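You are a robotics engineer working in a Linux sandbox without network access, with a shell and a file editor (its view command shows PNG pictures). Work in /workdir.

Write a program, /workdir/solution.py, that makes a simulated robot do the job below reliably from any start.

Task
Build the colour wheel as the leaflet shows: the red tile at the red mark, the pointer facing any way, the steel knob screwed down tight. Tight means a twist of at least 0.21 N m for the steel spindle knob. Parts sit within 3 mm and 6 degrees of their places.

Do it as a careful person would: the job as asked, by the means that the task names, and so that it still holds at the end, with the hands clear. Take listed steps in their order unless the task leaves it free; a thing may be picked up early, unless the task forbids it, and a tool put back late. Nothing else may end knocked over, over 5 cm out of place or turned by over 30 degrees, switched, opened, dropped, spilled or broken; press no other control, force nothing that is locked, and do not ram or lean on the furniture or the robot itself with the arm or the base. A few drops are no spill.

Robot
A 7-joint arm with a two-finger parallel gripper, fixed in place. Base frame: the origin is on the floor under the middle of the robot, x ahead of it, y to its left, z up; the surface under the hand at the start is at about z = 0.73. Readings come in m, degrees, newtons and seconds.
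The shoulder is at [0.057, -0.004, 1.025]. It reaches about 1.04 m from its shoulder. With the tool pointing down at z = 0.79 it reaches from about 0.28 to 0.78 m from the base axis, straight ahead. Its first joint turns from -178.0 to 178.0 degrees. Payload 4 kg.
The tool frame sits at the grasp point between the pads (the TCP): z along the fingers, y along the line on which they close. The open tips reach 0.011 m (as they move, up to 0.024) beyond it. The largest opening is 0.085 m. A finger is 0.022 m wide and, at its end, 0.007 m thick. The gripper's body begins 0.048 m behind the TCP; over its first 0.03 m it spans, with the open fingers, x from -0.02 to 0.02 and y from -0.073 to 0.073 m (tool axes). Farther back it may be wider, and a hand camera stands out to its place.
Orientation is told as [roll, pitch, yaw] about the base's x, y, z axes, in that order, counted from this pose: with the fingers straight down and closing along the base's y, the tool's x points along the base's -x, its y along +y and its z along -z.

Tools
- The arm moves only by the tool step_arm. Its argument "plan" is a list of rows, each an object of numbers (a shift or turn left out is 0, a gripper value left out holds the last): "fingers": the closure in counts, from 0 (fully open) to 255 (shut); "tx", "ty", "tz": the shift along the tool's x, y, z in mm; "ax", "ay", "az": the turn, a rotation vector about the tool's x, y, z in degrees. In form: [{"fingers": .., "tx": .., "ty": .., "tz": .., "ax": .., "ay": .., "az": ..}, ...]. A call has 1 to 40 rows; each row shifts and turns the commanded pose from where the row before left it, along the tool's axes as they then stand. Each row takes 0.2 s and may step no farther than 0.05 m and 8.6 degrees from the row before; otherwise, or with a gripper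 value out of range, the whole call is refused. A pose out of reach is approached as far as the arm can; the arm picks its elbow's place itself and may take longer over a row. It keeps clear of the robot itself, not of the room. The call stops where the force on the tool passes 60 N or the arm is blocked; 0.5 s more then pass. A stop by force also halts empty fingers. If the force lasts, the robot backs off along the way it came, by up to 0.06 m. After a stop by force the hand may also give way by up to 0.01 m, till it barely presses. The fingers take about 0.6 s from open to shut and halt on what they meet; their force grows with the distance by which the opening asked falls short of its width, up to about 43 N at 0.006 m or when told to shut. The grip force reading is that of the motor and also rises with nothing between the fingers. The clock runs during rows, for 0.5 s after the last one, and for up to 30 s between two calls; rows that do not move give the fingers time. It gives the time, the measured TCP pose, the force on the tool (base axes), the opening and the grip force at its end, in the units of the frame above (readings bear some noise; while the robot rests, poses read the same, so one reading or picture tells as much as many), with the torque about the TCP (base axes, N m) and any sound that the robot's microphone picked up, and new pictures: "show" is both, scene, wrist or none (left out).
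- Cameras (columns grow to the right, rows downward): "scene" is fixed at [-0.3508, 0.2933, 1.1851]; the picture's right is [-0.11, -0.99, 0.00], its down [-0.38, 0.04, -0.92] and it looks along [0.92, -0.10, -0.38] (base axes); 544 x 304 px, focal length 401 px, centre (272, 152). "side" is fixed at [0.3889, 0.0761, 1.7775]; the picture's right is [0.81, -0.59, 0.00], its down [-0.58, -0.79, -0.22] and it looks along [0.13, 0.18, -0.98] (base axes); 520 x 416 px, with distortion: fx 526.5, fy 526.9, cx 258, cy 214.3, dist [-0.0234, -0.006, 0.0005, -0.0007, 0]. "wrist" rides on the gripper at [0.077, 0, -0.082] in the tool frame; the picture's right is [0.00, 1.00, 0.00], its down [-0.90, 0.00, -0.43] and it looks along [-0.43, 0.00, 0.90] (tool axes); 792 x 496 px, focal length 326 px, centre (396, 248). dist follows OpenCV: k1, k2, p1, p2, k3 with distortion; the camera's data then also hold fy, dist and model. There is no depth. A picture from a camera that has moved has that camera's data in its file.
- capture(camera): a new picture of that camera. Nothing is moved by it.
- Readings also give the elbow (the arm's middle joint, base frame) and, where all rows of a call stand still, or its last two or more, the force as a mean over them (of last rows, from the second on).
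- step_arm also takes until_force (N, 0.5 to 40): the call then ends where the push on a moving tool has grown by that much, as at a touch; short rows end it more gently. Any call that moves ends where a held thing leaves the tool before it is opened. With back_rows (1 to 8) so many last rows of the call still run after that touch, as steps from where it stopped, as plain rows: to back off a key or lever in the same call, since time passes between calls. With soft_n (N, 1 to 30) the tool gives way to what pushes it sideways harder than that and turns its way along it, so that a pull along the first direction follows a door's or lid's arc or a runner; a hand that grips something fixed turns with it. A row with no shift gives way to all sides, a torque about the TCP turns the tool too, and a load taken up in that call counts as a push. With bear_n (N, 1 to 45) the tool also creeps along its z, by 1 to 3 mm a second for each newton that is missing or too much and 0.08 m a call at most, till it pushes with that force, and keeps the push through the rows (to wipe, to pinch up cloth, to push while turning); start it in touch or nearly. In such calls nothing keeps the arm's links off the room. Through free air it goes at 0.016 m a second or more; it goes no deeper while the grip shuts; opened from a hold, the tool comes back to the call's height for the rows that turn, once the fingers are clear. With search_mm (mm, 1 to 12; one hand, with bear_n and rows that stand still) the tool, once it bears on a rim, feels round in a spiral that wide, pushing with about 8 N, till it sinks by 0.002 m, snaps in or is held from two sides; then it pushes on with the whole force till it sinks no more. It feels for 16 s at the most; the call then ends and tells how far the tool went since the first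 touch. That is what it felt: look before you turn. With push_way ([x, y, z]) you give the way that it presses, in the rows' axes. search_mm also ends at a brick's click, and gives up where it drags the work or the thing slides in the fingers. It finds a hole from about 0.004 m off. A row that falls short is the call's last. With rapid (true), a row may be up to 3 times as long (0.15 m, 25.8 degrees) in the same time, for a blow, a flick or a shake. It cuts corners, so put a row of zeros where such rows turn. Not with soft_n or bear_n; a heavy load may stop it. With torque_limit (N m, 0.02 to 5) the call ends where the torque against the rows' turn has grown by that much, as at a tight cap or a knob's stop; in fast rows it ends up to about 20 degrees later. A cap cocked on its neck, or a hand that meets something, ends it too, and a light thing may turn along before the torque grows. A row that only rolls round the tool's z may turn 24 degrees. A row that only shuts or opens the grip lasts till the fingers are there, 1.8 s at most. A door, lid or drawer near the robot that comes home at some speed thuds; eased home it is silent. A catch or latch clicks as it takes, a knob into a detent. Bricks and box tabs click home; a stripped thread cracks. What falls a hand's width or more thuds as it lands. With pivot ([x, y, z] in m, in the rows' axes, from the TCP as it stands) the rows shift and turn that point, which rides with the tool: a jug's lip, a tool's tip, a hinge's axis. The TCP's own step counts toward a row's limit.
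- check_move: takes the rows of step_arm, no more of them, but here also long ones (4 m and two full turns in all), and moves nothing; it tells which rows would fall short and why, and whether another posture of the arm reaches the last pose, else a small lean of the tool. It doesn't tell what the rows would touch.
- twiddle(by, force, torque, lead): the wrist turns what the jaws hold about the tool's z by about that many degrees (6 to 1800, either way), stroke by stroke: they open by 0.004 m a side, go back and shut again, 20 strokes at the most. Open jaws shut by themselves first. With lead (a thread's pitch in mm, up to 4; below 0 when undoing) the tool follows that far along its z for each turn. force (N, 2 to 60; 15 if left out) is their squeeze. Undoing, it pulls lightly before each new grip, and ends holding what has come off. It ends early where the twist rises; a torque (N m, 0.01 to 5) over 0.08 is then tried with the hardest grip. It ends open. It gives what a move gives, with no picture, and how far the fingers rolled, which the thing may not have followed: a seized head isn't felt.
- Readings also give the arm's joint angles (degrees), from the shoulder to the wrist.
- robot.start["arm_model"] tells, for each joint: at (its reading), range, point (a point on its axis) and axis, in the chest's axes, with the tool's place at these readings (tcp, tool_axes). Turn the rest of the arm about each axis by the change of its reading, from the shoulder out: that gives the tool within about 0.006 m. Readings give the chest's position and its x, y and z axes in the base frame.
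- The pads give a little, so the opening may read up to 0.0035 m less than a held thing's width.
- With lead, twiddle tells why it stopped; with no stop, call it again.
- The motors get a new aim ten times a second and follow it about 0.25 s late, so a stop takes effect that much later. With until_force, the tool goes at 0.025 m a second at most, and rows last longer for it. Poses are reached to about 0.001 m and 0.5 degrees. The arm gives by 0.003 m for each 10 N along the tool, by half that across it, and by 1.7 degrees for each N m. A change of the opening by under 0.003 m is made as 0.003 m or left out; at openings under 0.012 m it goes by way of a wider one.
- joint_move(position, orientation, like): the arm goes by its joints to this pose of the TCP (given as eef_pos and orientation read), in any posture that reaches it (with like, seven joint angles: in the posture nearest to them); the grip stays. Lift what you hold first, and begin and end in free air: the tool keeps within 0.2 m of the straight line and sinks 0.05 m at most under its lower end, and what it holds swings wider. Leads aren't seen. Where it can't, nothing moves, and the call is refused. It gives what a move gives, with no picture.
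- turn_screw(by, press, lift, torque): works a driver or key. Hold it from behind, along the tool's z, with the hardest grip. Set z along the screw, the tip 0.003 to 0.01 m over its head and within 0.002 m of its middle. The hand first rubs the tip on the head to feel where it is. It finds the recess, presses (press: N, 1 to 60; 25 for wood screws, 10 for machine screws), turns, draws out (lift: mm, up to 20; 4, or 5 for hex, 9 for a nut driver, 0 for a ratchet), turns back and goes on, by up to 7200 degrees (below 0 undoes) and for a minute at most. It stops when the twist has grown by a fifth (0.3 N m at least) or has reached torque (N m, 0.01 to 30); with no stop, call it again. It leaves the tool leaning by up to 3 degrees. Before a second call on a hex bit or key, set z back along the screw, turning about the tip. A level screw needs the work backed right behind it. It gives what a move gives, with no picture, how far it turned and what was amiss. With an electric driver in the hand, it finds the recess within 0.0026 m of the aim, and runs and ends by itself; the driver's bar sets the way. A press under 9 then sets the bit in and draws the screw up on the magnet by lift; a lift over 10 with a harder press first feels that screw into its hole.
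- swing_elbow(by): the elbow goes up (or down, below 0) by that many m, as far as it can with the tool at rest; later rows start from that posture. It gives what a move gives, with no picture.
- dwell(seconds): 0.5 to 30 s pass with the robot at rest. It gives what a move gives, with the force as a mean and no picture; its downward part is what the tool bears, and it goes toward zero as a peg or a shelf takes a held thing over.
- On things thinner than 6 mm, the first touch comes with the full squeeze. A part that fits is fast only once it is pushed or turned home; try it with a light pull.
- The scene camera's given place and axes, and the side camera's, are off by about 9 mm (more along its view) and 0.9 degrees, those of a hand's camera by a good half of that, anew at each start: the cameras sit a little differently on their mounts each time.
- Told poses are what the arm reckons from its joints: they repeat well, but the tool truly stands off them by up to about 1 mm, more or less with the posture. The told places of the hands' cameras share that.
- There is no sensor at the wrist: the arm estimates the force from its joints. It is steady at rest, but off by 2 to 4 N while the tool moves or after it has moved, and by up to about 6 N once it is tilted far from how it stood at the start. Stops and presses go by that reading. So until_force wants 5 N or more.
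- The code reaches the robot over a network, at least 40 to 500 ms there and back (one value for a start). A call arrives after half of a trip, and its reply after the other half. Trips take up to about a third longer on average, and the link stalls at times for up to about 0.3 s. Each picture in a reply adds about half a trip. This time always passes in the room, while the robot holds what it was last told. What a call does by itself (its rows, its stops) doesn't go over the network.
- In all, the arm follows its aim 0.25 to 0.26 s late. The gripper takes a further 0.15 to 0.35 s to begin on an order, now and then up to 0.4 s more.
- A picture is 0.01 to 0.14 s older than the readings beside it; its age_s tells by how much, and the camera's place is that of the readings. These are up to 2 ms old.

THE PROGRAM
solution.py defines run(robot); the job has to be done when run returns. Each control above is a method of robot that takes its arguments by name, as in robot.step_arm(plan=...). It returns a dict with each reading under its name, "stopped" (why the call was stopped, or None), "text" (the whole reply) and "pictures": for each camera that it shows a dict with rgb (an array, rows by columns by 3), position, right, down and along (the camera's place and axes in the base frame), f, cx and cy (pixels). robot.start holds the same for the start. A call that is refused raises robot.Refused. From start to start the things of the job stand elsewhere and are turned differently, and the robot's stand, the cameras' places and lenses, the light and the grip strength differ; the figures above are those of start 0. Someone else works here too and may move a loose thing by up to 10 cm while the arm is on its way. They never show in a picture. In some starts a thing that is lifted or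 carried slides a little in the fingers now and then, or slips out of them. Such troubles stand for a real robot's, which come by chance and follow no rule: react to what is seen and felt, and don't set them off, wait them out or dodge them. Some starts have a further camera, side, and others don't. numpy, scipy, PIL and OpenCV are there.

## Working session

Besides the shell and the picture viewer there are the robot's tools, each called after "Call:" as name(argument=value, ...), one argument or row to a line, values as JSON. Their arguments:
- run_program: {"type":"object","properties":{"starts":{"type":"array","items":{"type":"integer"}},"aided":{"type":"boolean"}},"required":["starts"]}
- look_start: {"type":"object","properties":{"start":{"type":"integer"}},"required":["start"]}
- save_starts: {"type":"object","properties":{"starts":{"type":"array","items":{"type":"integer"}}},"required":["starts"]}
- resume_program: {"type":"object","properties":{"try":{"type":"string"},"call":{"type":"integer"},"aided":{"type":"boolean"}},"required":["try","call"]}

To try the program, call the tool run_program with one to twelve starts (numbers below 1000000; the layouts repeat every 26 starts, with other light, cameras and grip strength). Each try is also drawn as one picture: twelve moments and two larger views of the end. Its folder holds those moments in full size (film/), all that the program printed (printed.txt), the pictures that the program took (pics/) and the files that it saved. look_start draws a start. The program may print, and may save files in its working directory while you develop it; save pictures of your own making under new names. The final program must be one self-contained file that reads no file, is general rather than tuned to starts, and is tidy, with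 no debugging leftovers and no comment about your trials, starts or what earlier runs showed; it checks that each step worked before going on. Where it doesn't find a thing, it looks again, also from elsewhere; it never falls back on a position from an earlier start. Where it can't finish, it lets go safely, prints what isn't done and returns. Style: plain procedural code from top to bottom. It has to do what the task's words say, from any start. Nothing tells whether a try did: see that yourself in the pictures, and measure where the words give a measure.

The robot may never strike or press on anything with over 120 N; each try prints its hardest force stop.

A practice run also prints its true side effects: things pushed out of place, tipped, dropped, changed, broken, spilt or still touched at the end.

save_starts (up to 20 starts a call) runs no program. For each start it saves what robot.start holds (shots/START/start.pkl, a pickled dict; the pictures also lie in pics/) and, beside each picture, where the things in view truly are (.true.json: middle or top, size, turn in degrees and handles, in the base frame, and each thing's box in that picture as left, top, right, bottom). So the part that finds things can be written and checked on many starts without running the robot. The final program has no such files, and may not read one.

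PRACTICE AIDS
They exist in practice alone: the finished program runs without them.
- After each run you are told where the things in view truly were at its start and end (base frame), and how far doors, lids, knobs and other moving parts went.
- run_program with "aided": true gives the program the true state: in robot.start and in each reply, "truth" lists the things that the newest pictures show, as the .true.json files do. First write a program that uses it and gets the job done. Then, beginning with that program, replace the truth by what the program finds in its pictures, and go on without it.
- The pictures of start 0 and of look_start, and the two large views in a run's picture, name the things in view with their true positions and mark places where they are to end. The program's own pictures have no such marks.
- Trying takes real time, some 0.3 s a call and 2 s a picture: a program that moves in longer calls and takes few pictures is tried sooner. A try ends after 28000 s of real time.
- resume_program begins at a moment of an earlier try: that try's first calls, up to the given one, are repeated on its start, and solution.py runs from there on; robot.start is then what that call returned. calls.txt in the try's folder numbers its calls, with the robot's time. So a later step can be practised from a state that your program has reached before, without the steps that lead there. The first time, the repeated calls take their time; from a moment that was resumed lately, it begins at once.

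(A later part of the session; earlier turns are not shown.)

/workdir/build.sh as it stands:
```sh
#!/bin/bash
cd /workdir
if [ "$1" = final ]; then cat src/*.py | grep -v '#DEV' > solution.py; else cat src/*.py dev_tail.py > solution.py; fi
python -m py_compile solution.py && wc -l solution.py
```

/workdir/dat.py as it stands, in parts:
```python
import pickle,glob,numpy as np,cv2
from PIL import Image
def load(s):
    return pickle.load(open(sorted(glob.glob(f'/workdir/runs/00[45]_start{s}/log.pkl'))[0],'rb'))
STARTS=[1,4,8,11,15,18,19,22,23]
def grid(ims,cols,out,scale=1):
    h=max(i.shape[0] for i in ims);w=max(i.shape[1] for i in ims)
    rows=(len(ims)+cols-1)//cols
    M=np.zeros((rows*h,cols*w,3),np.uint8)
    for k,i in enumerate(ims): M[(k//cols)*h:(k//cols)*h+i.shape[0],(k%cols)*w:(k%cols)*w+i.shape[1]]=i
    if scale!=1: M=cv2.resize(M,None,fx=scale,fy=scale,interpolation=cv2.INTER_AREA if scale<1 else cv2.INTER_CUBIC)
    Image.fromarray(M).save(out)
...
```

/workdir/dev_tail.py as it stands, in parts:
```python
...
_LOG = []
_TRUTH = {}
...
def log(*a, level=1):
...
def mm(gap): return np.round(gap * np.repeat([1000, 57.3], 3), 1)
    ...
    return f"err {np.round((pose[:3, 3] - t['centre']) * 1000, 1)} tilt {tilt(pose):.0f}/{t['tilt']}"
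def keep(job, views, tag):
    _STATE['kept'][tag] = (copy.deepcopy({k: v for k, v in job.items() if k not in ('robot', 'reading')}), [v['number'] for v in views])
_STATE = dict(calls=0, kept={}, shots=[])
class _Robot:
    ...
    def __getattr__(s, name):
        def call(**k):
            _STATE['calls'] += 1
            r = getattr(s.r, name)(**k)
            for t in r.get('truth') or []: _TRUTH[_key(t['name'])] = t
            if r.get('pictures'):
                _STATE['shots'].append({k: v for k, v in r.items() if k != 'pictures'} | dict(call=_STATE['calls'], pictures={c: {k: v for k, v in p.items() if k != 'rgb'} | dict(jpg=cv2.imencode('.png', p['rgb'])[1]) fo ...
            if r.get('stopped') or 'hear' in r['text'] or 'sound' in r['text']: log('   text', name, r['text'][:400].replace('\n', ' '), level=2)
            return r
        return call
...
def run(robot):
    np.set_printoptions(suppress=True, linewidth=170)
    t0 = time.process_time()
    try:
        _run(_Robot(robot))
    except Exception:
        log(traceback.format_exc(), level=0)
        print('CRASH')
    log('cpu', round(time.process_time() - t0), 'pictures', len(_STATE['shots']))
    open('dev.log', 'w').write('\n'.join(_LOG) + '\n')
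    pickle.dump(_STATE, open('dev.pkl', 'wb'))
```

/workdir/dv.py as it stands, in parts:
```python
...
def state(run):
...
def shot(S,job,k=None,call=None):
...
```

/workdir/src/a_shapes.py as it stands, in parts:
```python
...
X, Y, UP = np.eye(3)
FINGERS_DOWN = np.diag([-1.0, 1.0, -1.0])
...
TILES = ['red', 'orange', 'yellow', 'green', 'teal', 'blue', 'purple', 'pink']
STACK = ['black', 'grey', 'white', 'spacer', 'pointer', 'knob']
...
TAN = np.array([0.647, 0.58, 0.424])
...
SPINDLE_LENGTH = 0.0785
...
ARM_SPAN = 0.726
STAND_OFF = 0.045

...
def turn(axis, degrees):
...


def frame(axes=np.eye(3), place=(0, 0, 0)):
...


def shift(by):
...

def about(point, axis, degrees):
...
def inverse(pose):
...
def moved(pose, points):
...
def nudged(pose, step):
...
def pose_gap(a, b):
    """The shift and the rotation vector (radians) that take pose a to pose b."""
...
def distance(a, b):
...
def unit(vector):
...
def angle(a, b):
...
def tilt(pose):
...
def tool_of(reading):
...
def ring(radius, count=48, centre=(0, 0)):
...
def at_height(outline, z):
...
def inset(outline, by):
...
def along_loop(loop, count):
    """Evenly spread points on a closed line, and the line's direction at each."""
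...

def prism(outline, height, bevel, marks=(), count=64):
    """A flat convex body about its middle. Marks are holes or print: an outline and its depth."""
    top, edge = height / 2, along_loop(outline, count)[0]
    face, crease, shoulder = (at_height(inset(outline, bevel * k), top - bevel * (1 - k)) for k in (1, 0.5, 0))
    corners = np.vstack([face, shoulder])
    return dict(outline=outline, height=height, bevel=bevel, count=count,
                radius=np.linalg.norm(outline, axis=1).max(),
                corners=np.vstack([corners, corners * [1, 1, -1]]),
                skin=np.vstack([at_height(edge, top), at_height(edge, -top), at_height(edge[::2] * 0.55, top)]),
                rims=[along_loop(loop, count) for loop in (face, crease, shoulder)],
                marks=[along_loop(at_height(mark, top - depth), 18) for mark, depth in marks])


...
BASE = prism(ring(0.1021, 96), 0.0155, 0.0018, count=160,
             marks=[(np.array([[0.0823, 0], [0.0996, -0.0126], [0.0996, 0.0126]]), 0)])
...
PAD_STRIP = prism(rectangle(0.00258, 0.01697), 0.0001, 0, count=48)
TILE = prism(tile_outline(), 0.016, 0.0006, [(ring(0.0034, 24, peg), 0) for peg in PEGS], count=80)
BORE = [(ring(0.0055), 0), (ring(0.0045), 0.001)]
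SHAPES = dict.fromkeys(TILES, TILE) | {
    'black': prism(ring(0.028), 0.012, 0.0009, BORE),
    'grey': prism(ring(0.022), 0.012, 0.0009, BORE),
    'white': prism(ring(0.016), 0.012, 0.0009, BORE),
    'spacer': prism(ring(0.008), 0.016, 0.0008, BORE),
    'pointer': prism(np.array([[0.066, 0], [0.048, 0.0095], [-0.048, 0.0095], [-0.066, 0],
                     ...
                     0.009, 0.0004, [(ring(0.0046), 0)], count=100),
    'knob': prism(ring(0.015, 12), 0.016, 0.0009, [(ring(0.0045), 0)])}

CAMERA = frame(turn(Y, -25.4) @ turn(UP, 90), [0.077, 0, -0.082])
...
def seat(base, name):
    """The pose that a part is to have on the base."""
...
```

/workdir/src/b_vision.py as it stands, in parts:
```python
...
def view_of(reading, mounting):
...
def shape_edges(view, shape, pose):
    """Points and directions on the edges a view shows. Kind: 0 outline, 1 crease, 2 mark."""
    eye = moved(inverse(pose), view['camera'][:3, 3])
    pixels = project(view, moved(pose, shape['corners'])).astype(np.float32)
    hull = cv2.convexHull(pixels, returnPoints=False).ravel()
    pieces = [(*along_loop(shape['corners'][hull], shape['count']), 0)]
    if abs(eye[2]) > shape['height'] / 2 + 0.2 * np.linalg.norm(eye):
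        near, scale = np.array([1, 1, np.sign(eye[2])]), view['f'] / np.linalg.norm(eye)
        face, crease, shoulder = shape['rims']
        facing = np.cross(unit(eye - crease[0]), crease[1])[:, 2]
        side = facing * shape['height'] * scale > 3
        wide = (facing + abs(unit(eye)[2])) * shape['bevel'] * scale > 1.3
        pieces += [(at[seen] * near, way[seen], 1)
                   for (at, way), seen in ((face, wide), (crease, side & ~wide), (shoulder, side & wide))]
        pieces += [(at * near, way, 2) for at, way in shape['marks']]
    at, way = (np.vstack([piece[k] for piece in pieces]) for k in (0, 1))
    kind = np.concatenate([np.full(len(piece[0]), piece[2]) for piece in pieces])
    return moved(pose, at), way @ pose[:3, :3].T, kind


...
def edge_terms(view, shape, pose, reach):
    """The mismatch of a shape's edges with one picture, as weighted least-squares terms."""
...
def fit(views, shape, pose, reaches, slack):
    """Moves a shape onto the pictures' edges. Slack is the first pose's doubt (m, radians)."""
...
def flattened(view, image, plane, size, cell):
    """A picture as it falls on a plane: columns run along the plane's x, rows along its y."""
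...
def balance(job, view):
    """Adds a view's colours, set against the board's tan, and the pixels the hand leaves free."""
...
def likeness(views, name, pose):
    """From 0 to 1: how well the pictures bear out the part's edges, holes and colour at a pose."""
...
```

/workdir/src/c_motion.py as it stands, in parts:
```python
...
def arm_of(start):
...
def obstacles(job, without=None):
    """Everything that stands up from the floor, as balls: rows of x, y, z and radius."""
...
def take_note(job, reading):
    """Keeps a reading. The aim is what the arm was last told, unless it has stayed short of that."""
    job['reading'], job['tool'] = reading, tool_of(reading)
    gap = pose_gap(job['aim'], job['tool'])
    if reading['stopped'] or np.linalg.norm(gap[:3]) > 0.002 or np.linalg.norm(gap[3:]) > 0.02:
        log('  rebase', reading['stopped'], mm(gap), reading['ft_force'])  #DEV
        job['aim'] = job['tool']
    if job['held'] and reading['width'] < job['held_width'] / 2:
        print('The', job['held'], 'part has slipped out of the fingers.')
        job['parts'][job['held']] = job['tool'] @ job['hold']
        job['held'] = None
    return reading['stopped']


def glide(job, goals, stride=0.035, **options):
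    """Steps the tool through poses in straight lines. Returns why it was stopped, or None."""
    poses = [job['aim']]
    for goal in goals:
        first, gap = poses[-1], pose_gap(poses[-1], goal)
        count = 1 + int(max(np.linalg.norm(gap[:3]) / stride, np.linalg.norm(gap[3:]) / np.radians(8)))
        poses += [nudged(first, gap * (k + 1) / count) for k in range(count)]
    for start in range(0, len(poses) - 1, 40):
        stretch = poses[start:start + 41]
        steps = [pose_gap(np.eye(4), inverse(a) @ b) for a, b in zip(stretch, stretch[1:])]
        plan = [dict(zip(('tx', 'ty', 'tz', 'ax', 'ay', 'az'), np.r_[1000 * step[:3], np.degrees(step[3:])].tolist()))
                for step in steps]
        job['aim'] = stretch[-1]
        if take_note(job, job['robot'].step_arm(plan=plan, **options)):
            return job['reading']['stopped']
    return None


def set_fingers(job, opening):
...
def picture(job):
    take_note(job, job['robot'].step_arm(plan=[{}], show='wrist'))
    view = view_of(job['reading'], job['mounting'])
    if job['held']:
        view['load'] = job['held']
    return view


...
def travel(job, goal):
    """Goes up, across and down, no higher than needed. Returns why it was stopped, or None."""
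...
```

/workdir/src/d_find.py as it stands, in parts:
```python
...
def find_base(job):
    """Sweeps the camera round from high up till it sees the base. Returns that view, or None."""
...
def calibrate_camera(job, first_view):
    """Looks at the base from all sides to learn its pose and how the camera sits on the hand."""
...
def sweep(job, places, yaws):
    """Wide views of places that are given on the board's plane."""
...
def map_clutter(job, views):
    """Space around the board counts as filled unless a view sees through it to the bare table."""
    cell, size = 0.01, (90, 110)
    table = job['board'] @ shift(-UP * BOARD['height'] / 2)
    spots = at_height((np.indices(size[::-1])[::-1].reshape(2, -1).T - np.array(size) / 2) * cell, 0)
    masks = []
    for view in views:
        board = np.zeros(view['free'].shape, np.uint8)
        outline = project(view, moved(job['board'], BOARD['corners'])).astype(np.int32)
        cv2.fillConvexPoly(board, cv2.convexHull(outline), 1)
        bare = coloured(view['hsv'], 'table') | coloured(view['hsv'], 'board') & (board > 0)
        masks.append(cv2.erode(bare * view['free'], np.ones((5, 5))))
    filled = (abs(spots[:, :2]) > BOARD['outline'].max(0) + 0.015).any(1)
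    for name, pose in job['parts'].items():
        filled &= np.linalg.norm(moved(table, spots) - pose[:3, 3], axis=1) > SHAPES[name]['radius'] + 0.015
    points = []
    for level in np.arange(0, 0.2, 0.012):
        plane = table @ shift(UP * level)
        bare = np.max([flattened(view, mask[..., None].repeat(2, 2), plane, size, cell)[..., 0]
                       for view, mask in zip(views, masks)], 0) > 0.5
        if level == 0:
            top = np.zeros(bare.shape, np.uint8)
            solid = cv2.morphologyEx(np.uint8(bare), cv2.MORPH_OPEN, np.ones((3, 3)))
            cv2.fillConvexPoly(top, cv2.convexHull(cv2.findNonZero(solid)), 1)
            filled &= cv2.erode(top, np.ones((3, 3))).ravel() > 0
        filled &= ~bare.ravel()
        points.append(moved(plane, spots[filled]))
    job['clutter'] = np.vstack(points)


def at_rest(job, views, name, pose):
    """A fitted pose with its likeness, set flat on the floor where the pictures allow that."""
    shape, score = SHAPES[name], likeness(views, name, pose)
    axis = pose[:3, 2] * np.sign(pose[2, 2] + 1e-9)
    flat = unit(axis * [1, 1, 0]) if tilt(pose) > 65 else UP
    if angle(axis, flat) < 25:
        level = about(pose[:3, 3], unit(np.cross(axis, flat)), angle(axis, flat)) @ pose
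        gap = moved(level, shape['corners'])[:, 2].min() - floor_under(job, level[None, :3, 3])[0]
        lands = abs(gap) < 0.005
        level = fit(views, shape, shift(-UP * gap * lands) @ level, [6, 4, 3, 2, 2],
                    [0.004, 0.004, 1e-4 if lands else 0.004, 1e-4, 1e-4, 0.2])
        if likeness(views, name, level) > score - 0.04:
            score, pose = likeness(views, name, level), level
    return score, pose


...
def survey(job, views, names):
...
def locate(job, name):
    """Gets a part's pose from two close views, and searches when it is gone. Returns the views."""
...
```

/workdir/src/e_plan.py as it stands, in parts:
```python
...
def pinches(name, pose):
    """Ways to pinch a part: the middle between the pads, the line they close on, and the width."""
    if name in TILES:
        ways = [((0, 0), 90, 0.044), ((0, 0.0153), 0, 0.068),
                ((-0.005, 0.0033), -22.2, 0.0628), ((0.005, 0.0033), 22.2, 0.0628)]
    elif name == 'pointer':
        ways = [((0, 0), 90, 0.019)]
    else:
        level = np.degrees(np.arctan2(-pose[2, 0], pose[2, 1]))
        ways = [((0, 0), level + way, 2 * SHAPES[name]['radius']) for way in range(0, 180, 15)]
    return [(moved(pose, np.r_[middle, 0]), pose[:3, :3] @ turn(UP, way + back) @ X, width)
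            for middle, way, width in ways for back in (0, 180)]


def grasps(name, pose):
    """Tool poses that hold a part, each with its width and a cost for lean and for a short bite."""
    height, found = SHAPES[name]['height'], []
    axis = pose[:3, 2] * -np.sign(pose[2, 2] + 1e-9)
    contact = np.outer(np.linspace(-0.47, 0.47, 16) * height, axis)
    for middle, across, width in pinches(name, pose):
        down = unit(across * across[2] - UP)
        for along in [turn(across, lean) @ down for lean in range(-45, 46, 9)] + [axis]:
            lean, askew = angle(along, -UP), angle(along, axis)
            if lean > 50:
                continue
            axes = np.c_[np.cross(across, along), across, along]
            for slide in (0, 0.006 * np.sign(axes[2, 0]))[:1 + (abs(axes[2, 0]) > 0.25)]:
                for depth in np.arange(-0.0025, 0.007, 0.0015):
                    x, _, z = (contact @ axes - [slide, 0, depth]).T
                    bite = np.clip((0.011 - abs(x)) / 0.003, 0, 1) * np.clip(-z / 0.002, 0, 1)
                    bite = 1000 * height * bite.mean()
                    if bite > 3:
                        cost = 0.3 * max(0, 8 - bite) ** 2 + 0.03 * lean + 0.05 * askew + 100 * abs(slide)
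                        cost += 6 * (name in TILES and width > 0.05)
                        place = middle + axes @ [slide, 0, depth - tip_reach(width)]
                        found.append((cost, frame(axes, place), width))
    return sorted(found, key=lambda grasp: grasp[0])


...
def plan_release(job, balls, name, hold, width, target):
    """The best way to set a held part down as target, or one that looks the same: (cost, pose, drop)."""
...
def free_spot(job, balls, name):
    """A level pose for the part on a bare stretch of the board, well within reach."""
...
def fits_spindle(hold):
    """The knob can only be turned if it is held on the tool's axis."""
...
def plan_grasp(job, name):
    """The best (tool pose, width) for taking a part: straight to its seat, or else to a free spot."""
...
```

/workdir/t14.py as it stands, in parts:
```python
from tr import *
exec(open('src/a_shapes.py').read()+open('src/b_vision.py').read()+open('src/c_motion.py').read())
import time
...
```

View /workdir/v/a.png

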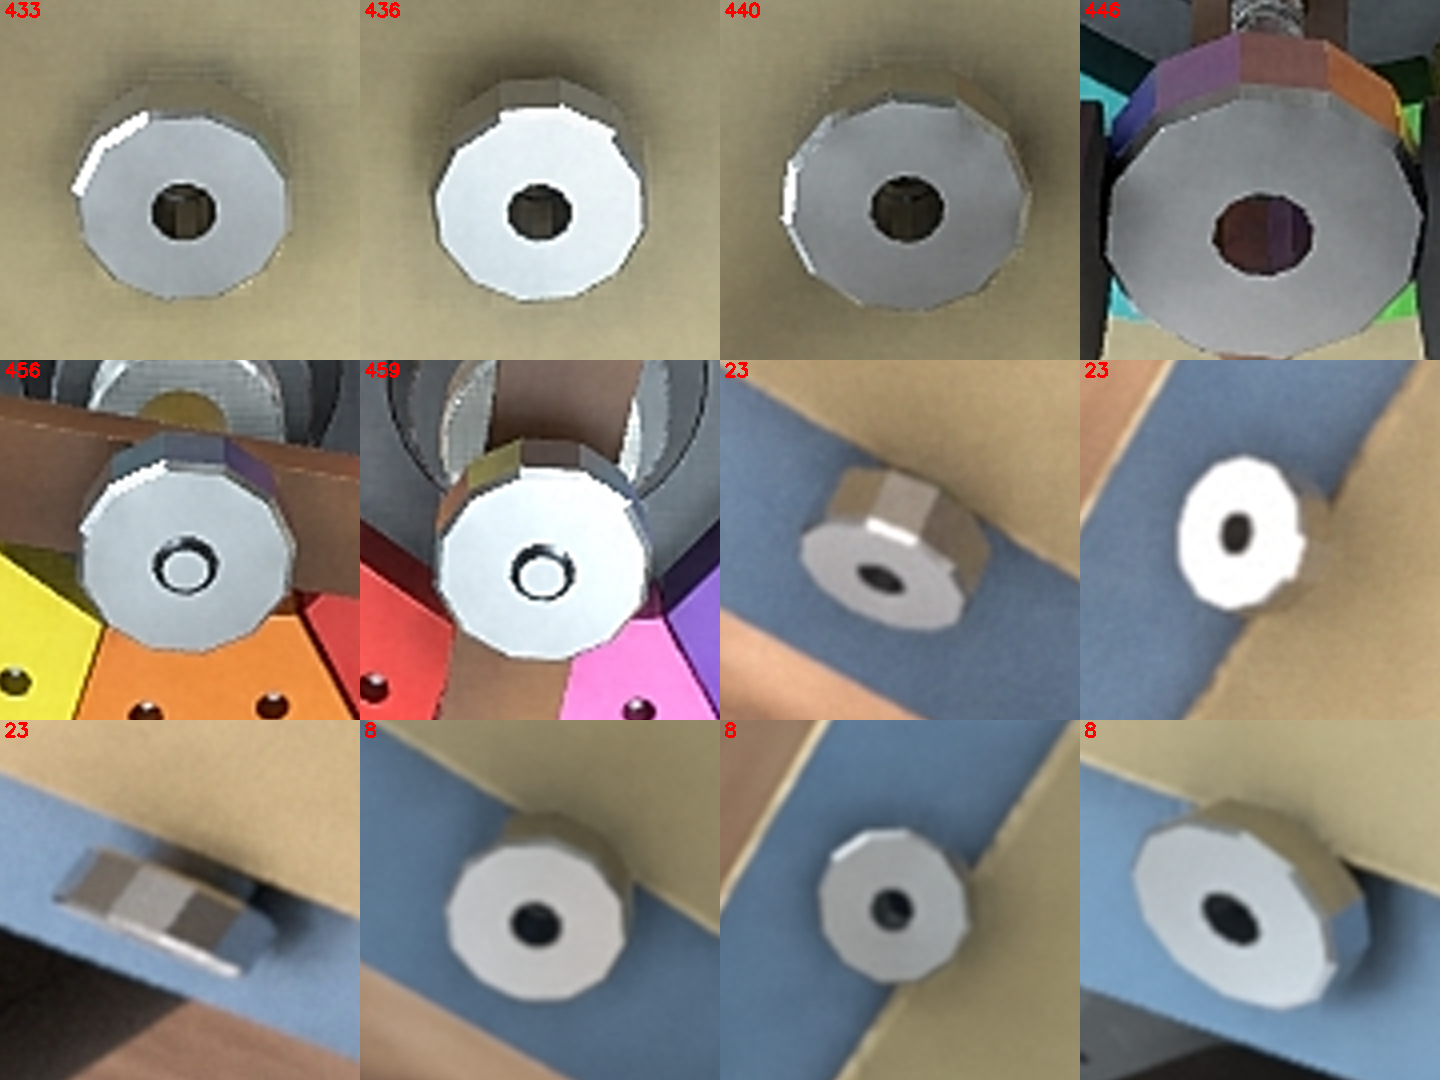

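```bash
cd /workdir; sed -i 's/TILE = prism(tile_outline(), 0.016, 0.0006/TILE = prism(tile_outline(), 0.016, 0.0004/' src/a_shapes.py; cat > t28.py <<'E'
from dv import *
import re
S,job0=state('007');job=dict(job0,**pickle.load(open('cal2.pkl','rb'))[7])
L=open('runs/007_start7/dev.log').read()
H=[(int(c),n) for c,n in re.findall(r'\[(\d+)\]  hold (\w+)',L)]
for c,n in H:
    v=shot(S,job,call=c);t=v['truth'].get(n)
    if t: print(c,n,(moved(inverse(v['tool']),np.array(t['centre']))*1000).round(1),'tilt',t['tilt'],'grav',(-v['tool'][2,:3]).round(2))
E
python t28.py; python t26.py
```

```text
50 red [-1.1 -0.1 21.4] tilt 0 grav [ 0.31 -0.    0.95]
76 orange [-2.3 -0.2 22.1] tilt 0 grav [ 0.31 -0.    0.95]
103 yellow [ 0.3  0.5 21.2] tilt 0 grav [ 0.16 -0.    0.99]
129 green [ 1.3  0.6 23.3] tilt 0 grav [-0.31  0.    0.95]
131 green [ 1.8  0.7 23. ] tilt 3 grav [-0.36 -0.    0.93]
136 green [ 1.6  0.2 23. ] tilt 2 grav [-0.35 -0.    0.94]
141 green [ 1.1  0.4 23.6] tilt 3 grav [-0.35 -0.    0.94]
146 green [ 1.7  0.8 23. ] tilt 2 grav [-0.35 -0.    0.94]
151 green [ 1.4  0.4 23.1] tilt 3 grav [-0.35 -0.    0.94]
170 green [-0.7  0.  20.7] tilt 0 grav [-0.31 -0.    0.95]
196 teal [-0.7 -0.2 21.9] tilt 1 grav [0.31 0.   0.95]
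224 blue [ 0.4 -0.4 21.9] tilt 0 grav [ 0.31 -0.    0.95]
250 purple [-0.2 -0.7 21.7] tilt 1 grav [ 0.32 -0.    0.95]
278 pink [-1.3 -0.4 21. ] tilt 0 grav [0.31 0.   0.95]
304 black [ 1.2 -0.6 19.1] tilt 4 grav [ 0.06 -0.    1.  ]
309 black [ 0.8 -0.6 19.3] tilt 4 grav [0.06 0.   1.  ]
311 black [ 1.  -0.6 19. ] tilt 1 grav [0.01 0.01 1.  ]
336 grey [-1.8  0.4 20.9] tilt 1 grav [ 0.01 -0.    1.  ]
364 white [-1.2  0.1 21.3] tilt 0 grav [ 0. -0.  1.]
369 white [-1.1  0.2 21.6] tilt 3 grav [-0.05 -0.01  1.  ]
394 spacer [-1.6  0.1 24.3] tilt 0 grav [ 0. -0.  1.]
420 pointer [-1.  -0.7 20. ] tilt 1 grav [0.01 0.   1.  ]
446 knob [ 0.7 -0.  23. ] tilt 0 grav [ 0. -0.  1.]
50 red 0.83 [-1.8  0.1  1. ] [-0.1 17.8 -0. ]
76 orange 0.9 [-2.   0.2  0.6] [ 0.  18.2  0.1]
103 yellow 0.89 [-0.   0.2 -0.4] [0.1 8.6 0.3]
129 green 0.78 [-0.4  0.3  3.7] [ -0.1 -20.3  -0. ]
151 green 0.8 [1.1 0.3 2.2] [  0.  -17.7  -0.1]
170 green 0.83 [-0.8  0.1 -0.7] [ -0.1 -16.5   0.2]
196 teal 0.85 [-1.3  0.   1.6] [ 0.3 17.9  0.3]
224 blue 0.86 [ 0.4 -0.3  0.8] [  -0.1  -18.2 -179.8]
250 purple 0.84 [-0.2 -0.3 -0.5] [ -0.3 -17.8 179.8]
278 pink 0.89 [-1.2 -0.2 -0.2] [  0.  -18.1 179.6]
50 red 0.87 [-1.8  0.1  1. ] [-0.1 17.5 -0.1]
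76 orange 0.9 [-1.9  0.2  0.4] [ 0.1 18.1  0.1]
103 yellow 0.89 [ 0.1  0.2 -0.7] [0.1 8.6 0.3]
129 green 0.8 [-0.3  0.3  3.5] [ -0.  -20.2  -0.1]
151 green 0.82 [1.3 0.3 1.9] [  0.1 -17.9  -0.1]
170 green 0.84 [-0.7  0.1 -0.9] [ -0.1 -16.7   0.2]
196 teal 0.85 [-1.2  0.1  1.4] [ 0.4 17.7  0.3]
224 blue 0.87 [ 0.5 -0.3  0.5] [  -0.1  -18.1 -179.8]
250 purple 0.82 [-0.1 -0.3 -0.6] [ -0.3 -17.7 179.8]
278 pink 0.88 [-1.  -0.1 -0.4] [  0.  -18.  179.6]
```

```bash
cd /workdir; cat > t29.py <<'E'
from dv import *
def cmap(S,job,out=None):
    V=[shot(S,job,k=k) for k in S['kept']['survey'][1]]
    cell,size=.002,(450,550);table=job['board']@shift(-UP*.0045)
    F=[flattened(v,np.dstack([v['rgb']*v['free'][...,None],v['free']]).astype(np.float32),table,size,cell) for v in V]
    T=sum(F);im=np.uint8(T[...,:3]/np.maximum(T[...,3:],1e-3)).copy();im2=im.copy()
    P=moved(inverse(table),job['clutter'])
    for x,y,z in P[np.argsort(P[:,2])]:
        c=cv2.applyColorMap(np.uint8([[min(255,z/.25*255)]]),cv2.COLORMAP_JET)[0,0][::-1]
        cv2.circle(im2,(int(x/cell+size[0]/2),int(y/cell+size[1]/2)),2,tuple(int(a) for a in c),-1)
    return [im[::-1],im2[::-1]]
if __name__=='__main__':
    S,job=state('007');job.update(pickle.load(open('cal2.pkl','rb'))[7])
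    grid(cmap(S,job),2,'v/a.png')
E
python t29.py
```

```text
(no output)
```

View /workdir/v/a.png

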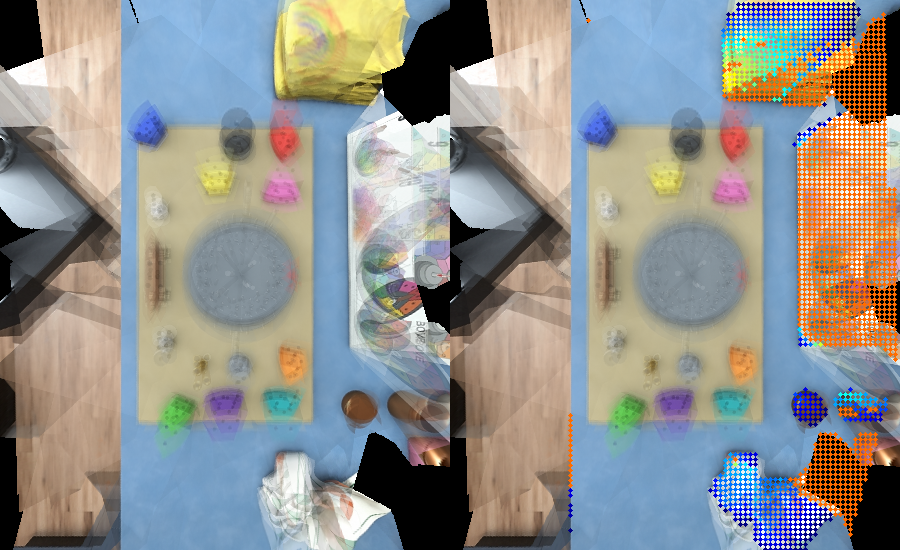

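```bash
cd /workdir; cp -r src src_v1; python - <<'E'
import re
def sub(f,a,b):
    s=open(f).read();assert s.count(a)==1,(f,a,s.count(a));open(f,'w').write(s.replace(a,b))
A='src/a_shapes.py'
sub(A,'''def prism(outline, height, bevel, marks=(), count=64):
    """A flat convex body about its middle. Marks are holes or print: an outline and its depth."""
    top, edge = height / 2, along_loop(outline, count)[0]
    face, crease, shoulder = (at_height(inset(outline, bevel * k), top - bevel * (1 - k)) for k in (1, 0.5, 0))
    corners = np.vstack([face, shoulder])
    return dict(outline=outline, height=height, bevel=bevel, count=count,
                radius=np.linalg.norm(outline, axis=1).max(),
                corners=np.vstack([corners, corners * [1, 1, -1]]),
''','''def prism(outline, height, bevel, marks=(), count=64, foot=0):
    """A flat convex body about its middle, whose lowest stretch may be a narrower foot.

    Marks are holes or print, each an outline and its depth.
    """
    top, edge = height / 2, along_loop(outline, count)[0]
    face, crease, shoulder = (at_height(inset(outline, bevel * k), top - bevel * (1 - k)) for k in (1, 0.5, 0))
    corners = np.vstack([face, shoulder])
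    return dict(outline=outline, height=height, bevel=bevel, count=count, foot=foot,
                radius=np.linalg.norm(outline, axis=1).max(),
                corners=np.vstack([corners, corners * [1, 1, -1] + UP * foot, at_height(outline / 2, -top)]),
''')
sub(A,"'knob': prism(ring(0.015, 12), 0.016, 0.0009, [(ring(0.0045), 0)])}","'knob': prism(ring(0.015, 12), 0.016, 0.0009, [(ring(0.0045), 0)], foot=0.004)}")
B='src/b_vision.py'
sub(B,'''        pieces += [(at[seen] * near, way[seen], 1)
''','''        pieces += [(at[seen] * near + UP * shape['foot'] * (eye[2] < 0), way[seen], 1)
''')
D='src/d_find.py'
sub(D,"filled &= cv2.erode(top, np.ones((3, 3))).ravel() > 0","filled &= cv2.erode(top, np.ones((7, 7))).ravel() > 0")
sub(D,"np.arange(0, 0.2, 0.012)","np.arange(0, 0.25, 0.012)")
sub(D,"if likeness(views, name, level) > score - 0.04:","if likeness(views, name, level) > score - (0.12 if lands and angle(axis, flat) < 6 else 0.04):")
E_='src/e_plan.py'
sub(E_,'''    else:
        level = np.degrees''','''    elif name == 'knob':
        ways = [((0, 0), way, 0.029) for way in range(15, 180, 30)]
    else:
        level = np.degrees''')
sub(E_,'''    contact = np.outer(np.linspace(-0.47, 0.47, 16) * height, axis)
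''','''    contact = np.outer(np.linspace(foot - 0.47 * height, 0.47 * height, 16), pose[:3, 2])
''')
sub(E_,"height, found = SHAPES[name]['height'], []","height, foot, found = SHAPES[name]['height'], SHAPES[name]['foot'], []")
sub(E_,"bite = 1000 * height * bite.mean()","bite = 1000 * (height - foot) * bite.mean()")
C='src/c_motion.py'
sub(C,'''    """Keeps a reading. The aim is what the arm was last told, unless it has stayed short of that."""
    job['reading'], job['tool'] = reading, tool_of(reading)
    gap = pose_gap(job['aim'], job['tool'])
    if reading['stopped'] or np.linalg.norm(gap[:3]) > 0.002 or np.linalg.norm(gap[3:]) > 0.02:
        log('  rebase', reading['stopped'], mm(gap), reading['ft_force'])  #DEV
        job['aim'] = job['tool']
''','''    """Keeps a reading. The aim is what the arm was last told, unless it has stayed far from that."""
    job['reading'], job['tool'] = reading, tool_of(reading)
    gap = pose_gap(job['aim'], job['tool'])
    if np.linalg.norm(gap[:3]) > 0.004 or np.linalg.norm(gap[3:]) > 0.03:
        log('  rebase', reading['stopped'], mm(gap), reading['ft_force'])  #DEV
        job['aim'] = job['tool']
''')
sub(C,'''        job['aim'] = stretch[-1]
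        if take_note(job, job['robot'].step_arm(plan=plan, **options)):
            return job['reading']['stopped']
    return None
''','''        reading = job['robot'].step_arm(plan=plan, **options)
        job['aim'] = stretch[-1]
        if reading['stopped']:
            way = [nudged(a, pose_gap(a, b) * k / 8) for a, b in zip(stretch, stretch[1:]) for k in range(9)]
            job['aim'] = min(way, key=lambda pose: distance(pose, tool_of(reading)))
        if take_note(job, reading):
            return reading['stopped']
    return None


def settle(job, goal):
    """Goes to a pose and makes up for what the arm stays short of it."""
    glide(job, [goal], stride=0.004)
    for _ in range(2):
        log('  settle', mm(pose_gap(goal, job['tool'])), level=2)  #DEV
        if np.linalg.norm(pose_gap(job['tool'], goal)[:2]) < 0.0004:
            break
        job['aim'] = job['tool']
        glide(job, [goal] * 2)
''')
sub(C,'''    view = view_of(job['reading'], job['mounting'])
    if job['held']:
        view['load'] = job['held']
    return view
''','''    return view_of(job['reading'], job['mounting'])
''')
E
cat > src/f_work.py <<'E'
# ---------------------------------------------------------------- handling the parts

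def pick(job, name):
    """Takes a part from where it was last seen. Tells whether it is in the fingers."""
    grasp = plan_grasp(job, name)
    if grasp is None:
        log(' no grasp', name)  #DEV
        return False
    log(' grasp', name, job['why'], level=2)  #DEV
    tool, width = grasp
    pose = job['parts'][name]
    hold = inverse(tool) @ pose
    set_fingers(job, width + 0.012)
    travel(job, tool @ shift(-UP * STAND_OFF))
    view = picture(job)
    balance(job, view)
    pose = fit([view], SHAPES[name], pose, [5, 4, 3, 2, 2], [0.001, 0.001, 0.0001, 0.002, 0.002, 0.01])
    log(' pre', name, round(likeness([view], name, pose), 2), mm(pose_gap(job['parts'][name], pose)), level=2 if likeness([view], name, pose) > 0.6 else 1)  #DEV
    if likeness([view], name, pose) < 0.45:
        return False
    job['parts'][name], tool = pose, pose @ inverse(hold)
    settle(job, tool @ shift(-UP * 0.028))
    if not glide(job, [tool], stride=0.003, until_force=8):
        set_fingers(job, 0)
        log(' grip', name, job['reading']['width'], job['reading']['ft_force'], mm(pose_gap(tool, job['tool'])), level=2)  #DEV
        if -0.005 < job['reading']['width'] - width < 0.003:
            hold[:3, 3] += (inverse(job['tool']) @ tool)[:3, 3] * [1, 0, 1]
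            job['held'], job['hold'], job['held_width'] = name, hold, width
            glide(job, [shift(UP * 0.018) @ job['aim']], stride=0.01)
            return job['held'] is not None
        set_fingers(job, width + 0.012)
    log(' pick failed', name, job['reading']['stopped'], mm(pose_gap(tool, job['tool'])))  #DEV
    glide(job, [job['aim'] @ shift(-UP * STAND_OFF)])
    return False


def edge_support(view, shape, pose):
    terms = edge_terms(view, shape, pose, 2)
    return terms['support'].mean() if terms else 0


def check_hold(job):
    """Takes a picture and finds in it how the part sits in the fingers. Returns the view.

    One view tells little about depth, so the part keeps its height unless the edges show a slide.
    """
    view = picture(job)
    balance(job, view)
    if job['held']:
        shape, across = SHAPES[job['held']], unit(view['tool'][:3, 1] * [1, 1, 0])
        back = inverse(frame(np.c_[np.cross(across, UP), across, UP]))
        own = dict(view, camera=back @ view['camera'], tool=back @ view['tool'])
        pose = own['tool'] @ job['hold']
        kept = fit([own], shape, pose, [7, 5, 4, 3, 2, 2], [0.001, 0.0005, 0.00005, 0.001, 0.001, 0.003])
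        slid = [fit([own], shape, about(pose[:3, 3], Y, tip) @ shift([x, 0, z]) @ pose,
                    [9, 7, 5, 4, 3, 2, 2], [0.002, 0.0005, 0.003, 0.003, 0.15, 0.003])
                for x, z in ((0, 0), (0, -0.006), (0.006, 0), (-0.006, 0)) for tip in (0, -15, 15)]
        best = max([kept] + slid, key=lambda fitted: edge_support(own, shape, fitted) + 0.08 * (fitted is kept))
        slid = max(slid, key=lambda fitted: edge_support(own, shape, fitted))  #DEV
        log(' hold', job['held'], round(edge_support(own, shape, kept), 2), mm(pose_gap(pose, kept)), round(edge_support(own, shape, slid), 2), mm(pose_gap(pose, slid)), 'true', true_hold(job, back, pose), level=2 if best is kept else 1)  #DEV
        job['hold'] = inverse(own['tool']) @ best
    return view


def let_go(job):
    """Opens the fingers a little and takes them up and away."""
    name, job['held'] = job['held'], None
    if name:
        job['parts'][name] = job['tool'] @ job['hold']
        set_fingers(job, job['held_width'] + 0.006)
    glide(job, [shift(UP * 0.035) @ job['aim']], stride=0.012)


def park(job):
    """Sets the held part down flat on a free spot of the board."""
    name, balls = job['held'], obstacles(job)
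    spot = free_spot(job, balls, name)
    _, pose, drop = plan_release(job, balls, name, job['hold'], job['held_width'], spot)
    if pose is None:
        pose, drop = job['parts'][name], 0.001
    log(' park', name, np.round(pose[:3, 3], 3), drop)  #DEV
    travel(job, shift(UP * 0.03) @ pose @ inverse(job['hold']))
    check_hold(job)
    if job['held']:
        glide(job, [shift(UP * (drop + 0.0005)) @ pose @ inverse(job['hold'])], stride=0.002, until_force=6)
    let_go(job)


def entry_height(name):
    """How far above its seat a part first meets the spindle, or the tiles beside it."""
    if name in TILES:
        return TILE['height']
    return SPINDLE_LENGTH - sum(SHAPES[other]['height'] for other in STACK[:STACK.index(name)])


def feel_for_hole(job):
    """Bears down lightly and feels round until the part sinks onto its pegs or the spindle."""
    down = (-job['tool'][2, :3]).tolist()
    reading = job['robot'].step_arm(plan=[{}] * 3, bear_n=6, search_mm=4, push_way=down)
    log(reading['text'].replace('\n', ' '), mm(pose_gap(job['tool'], tool_of(reading))))  #DEV
    job['aim'] = tool_of(reading)
    take_note(job, reading)


def put_on(job, name):
    """Lowers the held part onto its pegs or the spindle and lets go. Tells whether it went on."""
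    entry, misses = entry_height(name), 0
    for _ in range(5):
        planned = job['hold']
        cost, pose, drop = plan_release(job, obstacles(job), name, planned, job['held_width'], seat(job['base'], name))
        if misses == 2 or cost > 15 or name == 'knob' and not fits_spindle(planned):
            return False
        travel(job, shift(UP * (entry + 0.014)) @ pose @ inverse(planned))
        view = check_hold(job)
        if not job['held']:
            return False
        if distance(planned, job['hold']) > 0.003 or angle(planned[:3, 2], job['hold'][:3, 2]) > 3:
            continue
        base = fit([view], BASE, job['base'], [4, 3, 2, 2], [0.0005, 0.0005, 0.0001] + [1e-4] * 3)
        log(' base', name, mm(pose_gap(job['base'], base))[:3], round(edge_support(view, BASE, base), 2), 'drop', drop, level=2)  #DEV
        tool = base @ inverse(job['base']) @ pose @ inverse(job['hold'])
        settle(job, shift(UP * (entry + 0.003)) @ tool)
        started = max(drop, entry - 0.008)
        stopped = glide(job, [shift(UP * started) @ tool], stride=0.001, until_force=6)
        log(' enter', name, bool(stopped), mm(pose_gap(tool, job['tool'])), job['reading']['ft_force'], level=1 if stopped else 2)  #DEV
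        if stopped and job['held'] and job['tool'][2, 3] - tool[2, 3] > started + 0.002:
            feel_for_hole(job)
        elif job['held'] and name != 'knob':
            stopped = glide(job, [shift(UP * drop) @ tool], stride=0.003, until_force=8)
            log(' insert', name, bool(stopped), mm(pose_gap(tool, job['tool'])), job['reading']['ft_force'], level=1 if stopped else 2)  #DEV
        short = job['tool'][2, 3] - tool[2, 3]
        if not job['held']:
            return False
        if short < started + 0.002:
            if name == 'knob':
                tighten(job, tool[2, 3])
            let_go(job)
            job['parts'][name] = pose
            return True
        misses += 1
        glide(job, [shift(UP * (entry + 0.014 - short)) @ job['aim']], stride=0.01)
    return False


def tighten(job, lowest):
    """Turns the knob down its thread until the twist rises. Lowest is the tool's height by then."""
    axis = job['tool'][:2, 3]
    job['held'] = None
    for _ in range(8):
        reading = job['robot'].twiddle(by=900, force=15, torque=TIGHT, lead=THREAD_PITCH)
        log('twiddle', reading['stopped'], reading['fingers rolled'], np.round((reading['eef_pos'] - np.r_[axis, lowest]) * 1000, 1), reading['orientation'], reading['wrist_torque'])  #DEV
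        job['aim'] = tool_of(reading)
        take_note(job, reading)
        if reading['stopped']:
            break
        yaw = reading['orientation'][2]
        glide(job, [frame(turn(UP, yaw) @ FINGERS_DOWN, np.r_[axis, lowest + 0.003])], stride=0.002)


def in_place(job, name):
    pose, target = job['parts'][name], seat(job['base'], name)
    turned = angle(pose[:3, 1], target[:3, 1]) if name in TILES else 0
    return distance(pose, target) < 0.003 and tilt(pose) < 5 and turned < 5


def install(job, name):
    """Brings one part to its place, looking again after every try. Tells whether it is there."""
    for attempt in range(10):
        if locate(job, name) is None:
            return False
        if in_place(job, name):
            log('DONE', name, attempt, mm(pose_gap(seat(job['base'], name), job['parts'][name]))[:3], level=1 if attempt > 1 else 2)  #DEV
            job['done'].append(name)
            return True
        if pick(job, name) and not put_on(job, name) and job['held']:
            park(job)
    return False


def run(robot):
    start = robot.start
    job = dict(robot=robot, arm=arm_of(start), reading=start, tool=tool_of(start), aim=tool_of(start),
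               mounting=CAMERA, tan=TAN, clutter=np.empty((0, 3)), parts={}, done=[], held=None)
    view = find_base(job)
    if view is None:
        print('Not done: the base of the colour wheel was not found.')
        return
    views = calibrate_camera(job, view)
    views += sweep(job, [(0, -0.22), (0, 0.22)], (-45, -150, -315))
    survey(job, views, TILES + STACK)
    map_clutter(job, views)
    keep(job, views, 'survey')  #DEV
    for name in TILES + STACK:
        if not install(job, name):
            print('Not done:', ', '.join(other for other in TILES + STACK if other not in job['done']))
            break
    glide(job, [shift(UP * 0.05) @ job['aim']])
E
sed -i 's/^STAND_OFF = 0.045/STAND_OFF = 0.045\nTHREAD_PITCH = 1.25\nTIGHT = 0.3/' src/a_shapes.py
python - <<'E'
s=open('/workdir/dev_tail.py').read()
s=s.replace("def keep(","""def true_hold(job, back, pose):
    t = _TRUTH.get(job['held'])
    return None if t is None else (np.round((moved(back, np.array(t['centre'])) - pose[:3, 3]) * 1000, 1).tolist(), t['tilt'])
def keep(""")
s=s.replace("if r.get('stopped') or 'hear' in r['text'] or 'sound' in r['text']: log('   text', name, r['text'][:400].replace('\\n', ' '), level=2)",
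"""extra = [l for l in r['text'].split('\\n') if l.split(':')[0] not in ('t','eef_pos','orientation','ft_force','mean force','wrist_torque','width','finger_force','joint angles','elbow','chest position','chest axes','fingers rolled','strokes') and 'png' not in l and 'commanded pose now lies' not in l]
            if extra: log('   text', name, ' | '.join(extra)[:300])""")
s=s.replace("    t0 = time.process_time()\n","    t0 = time.process_time()\n    _LOG.clear(); _TRUTH.clear(); _STATE.update(calls=0, kept={}, shots=[])\n")
open('/workdir/dev_tail.py','w').write(s)
E
./build.sh; python - <<'E'
import pickle
S=pickle.load(open('/workdir/runs/007_start7/dev.pkl','rb'));print(S['shots'][20]['text'],list(S['shots'][20]))
E
```

```text
1241 solution.py
t: 195.9
eef_pos: [0.4896, 0.3854, 0.813]
orientation: [0.1, -17.9, -44.8]
ft_force: [1.9, 1.3, 0.1]
mean force: [1.86, 1.19, 0.15]
wrist_torque: [-0.1, 0.15, 0.13]
width: 0.044
finger_force: 31.1
joint angles: [57.8, 50.7, 12.5, 75.8, 10.0, 55.9, 79.8]
elbow: [0.239, 0.273, 1.2901]
joints allow a turn about the tool's z of: [300.0, -120.0]
chest position: [-0.0001, -0.0, 1.0249]
chest axes: [[1.0, 0.0, 0.0], [0.0, 1.0, 0.0], [0.0, 0.0, 1.0]] ['stopped', 'text', 't', 'eef_pos', 'orientation', 'ft_force', 'mean force', 'wrist_torque', 'width', 'finger_force', 'joint angles', 'elbow', "joints allow a turn about the tool's z of", 'chest position', 'chest axes', 'truth', 'call', 'pictures']
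```

```bash
cd /workdir; sed -i "s/'fingers rolled','strokes')/'fingers rolled','strokes',\"joints allow a turn about the tool's z of\")/" dev_tail.py; ./build.sh; nproc
```

```text
1241 solution.py
2
```

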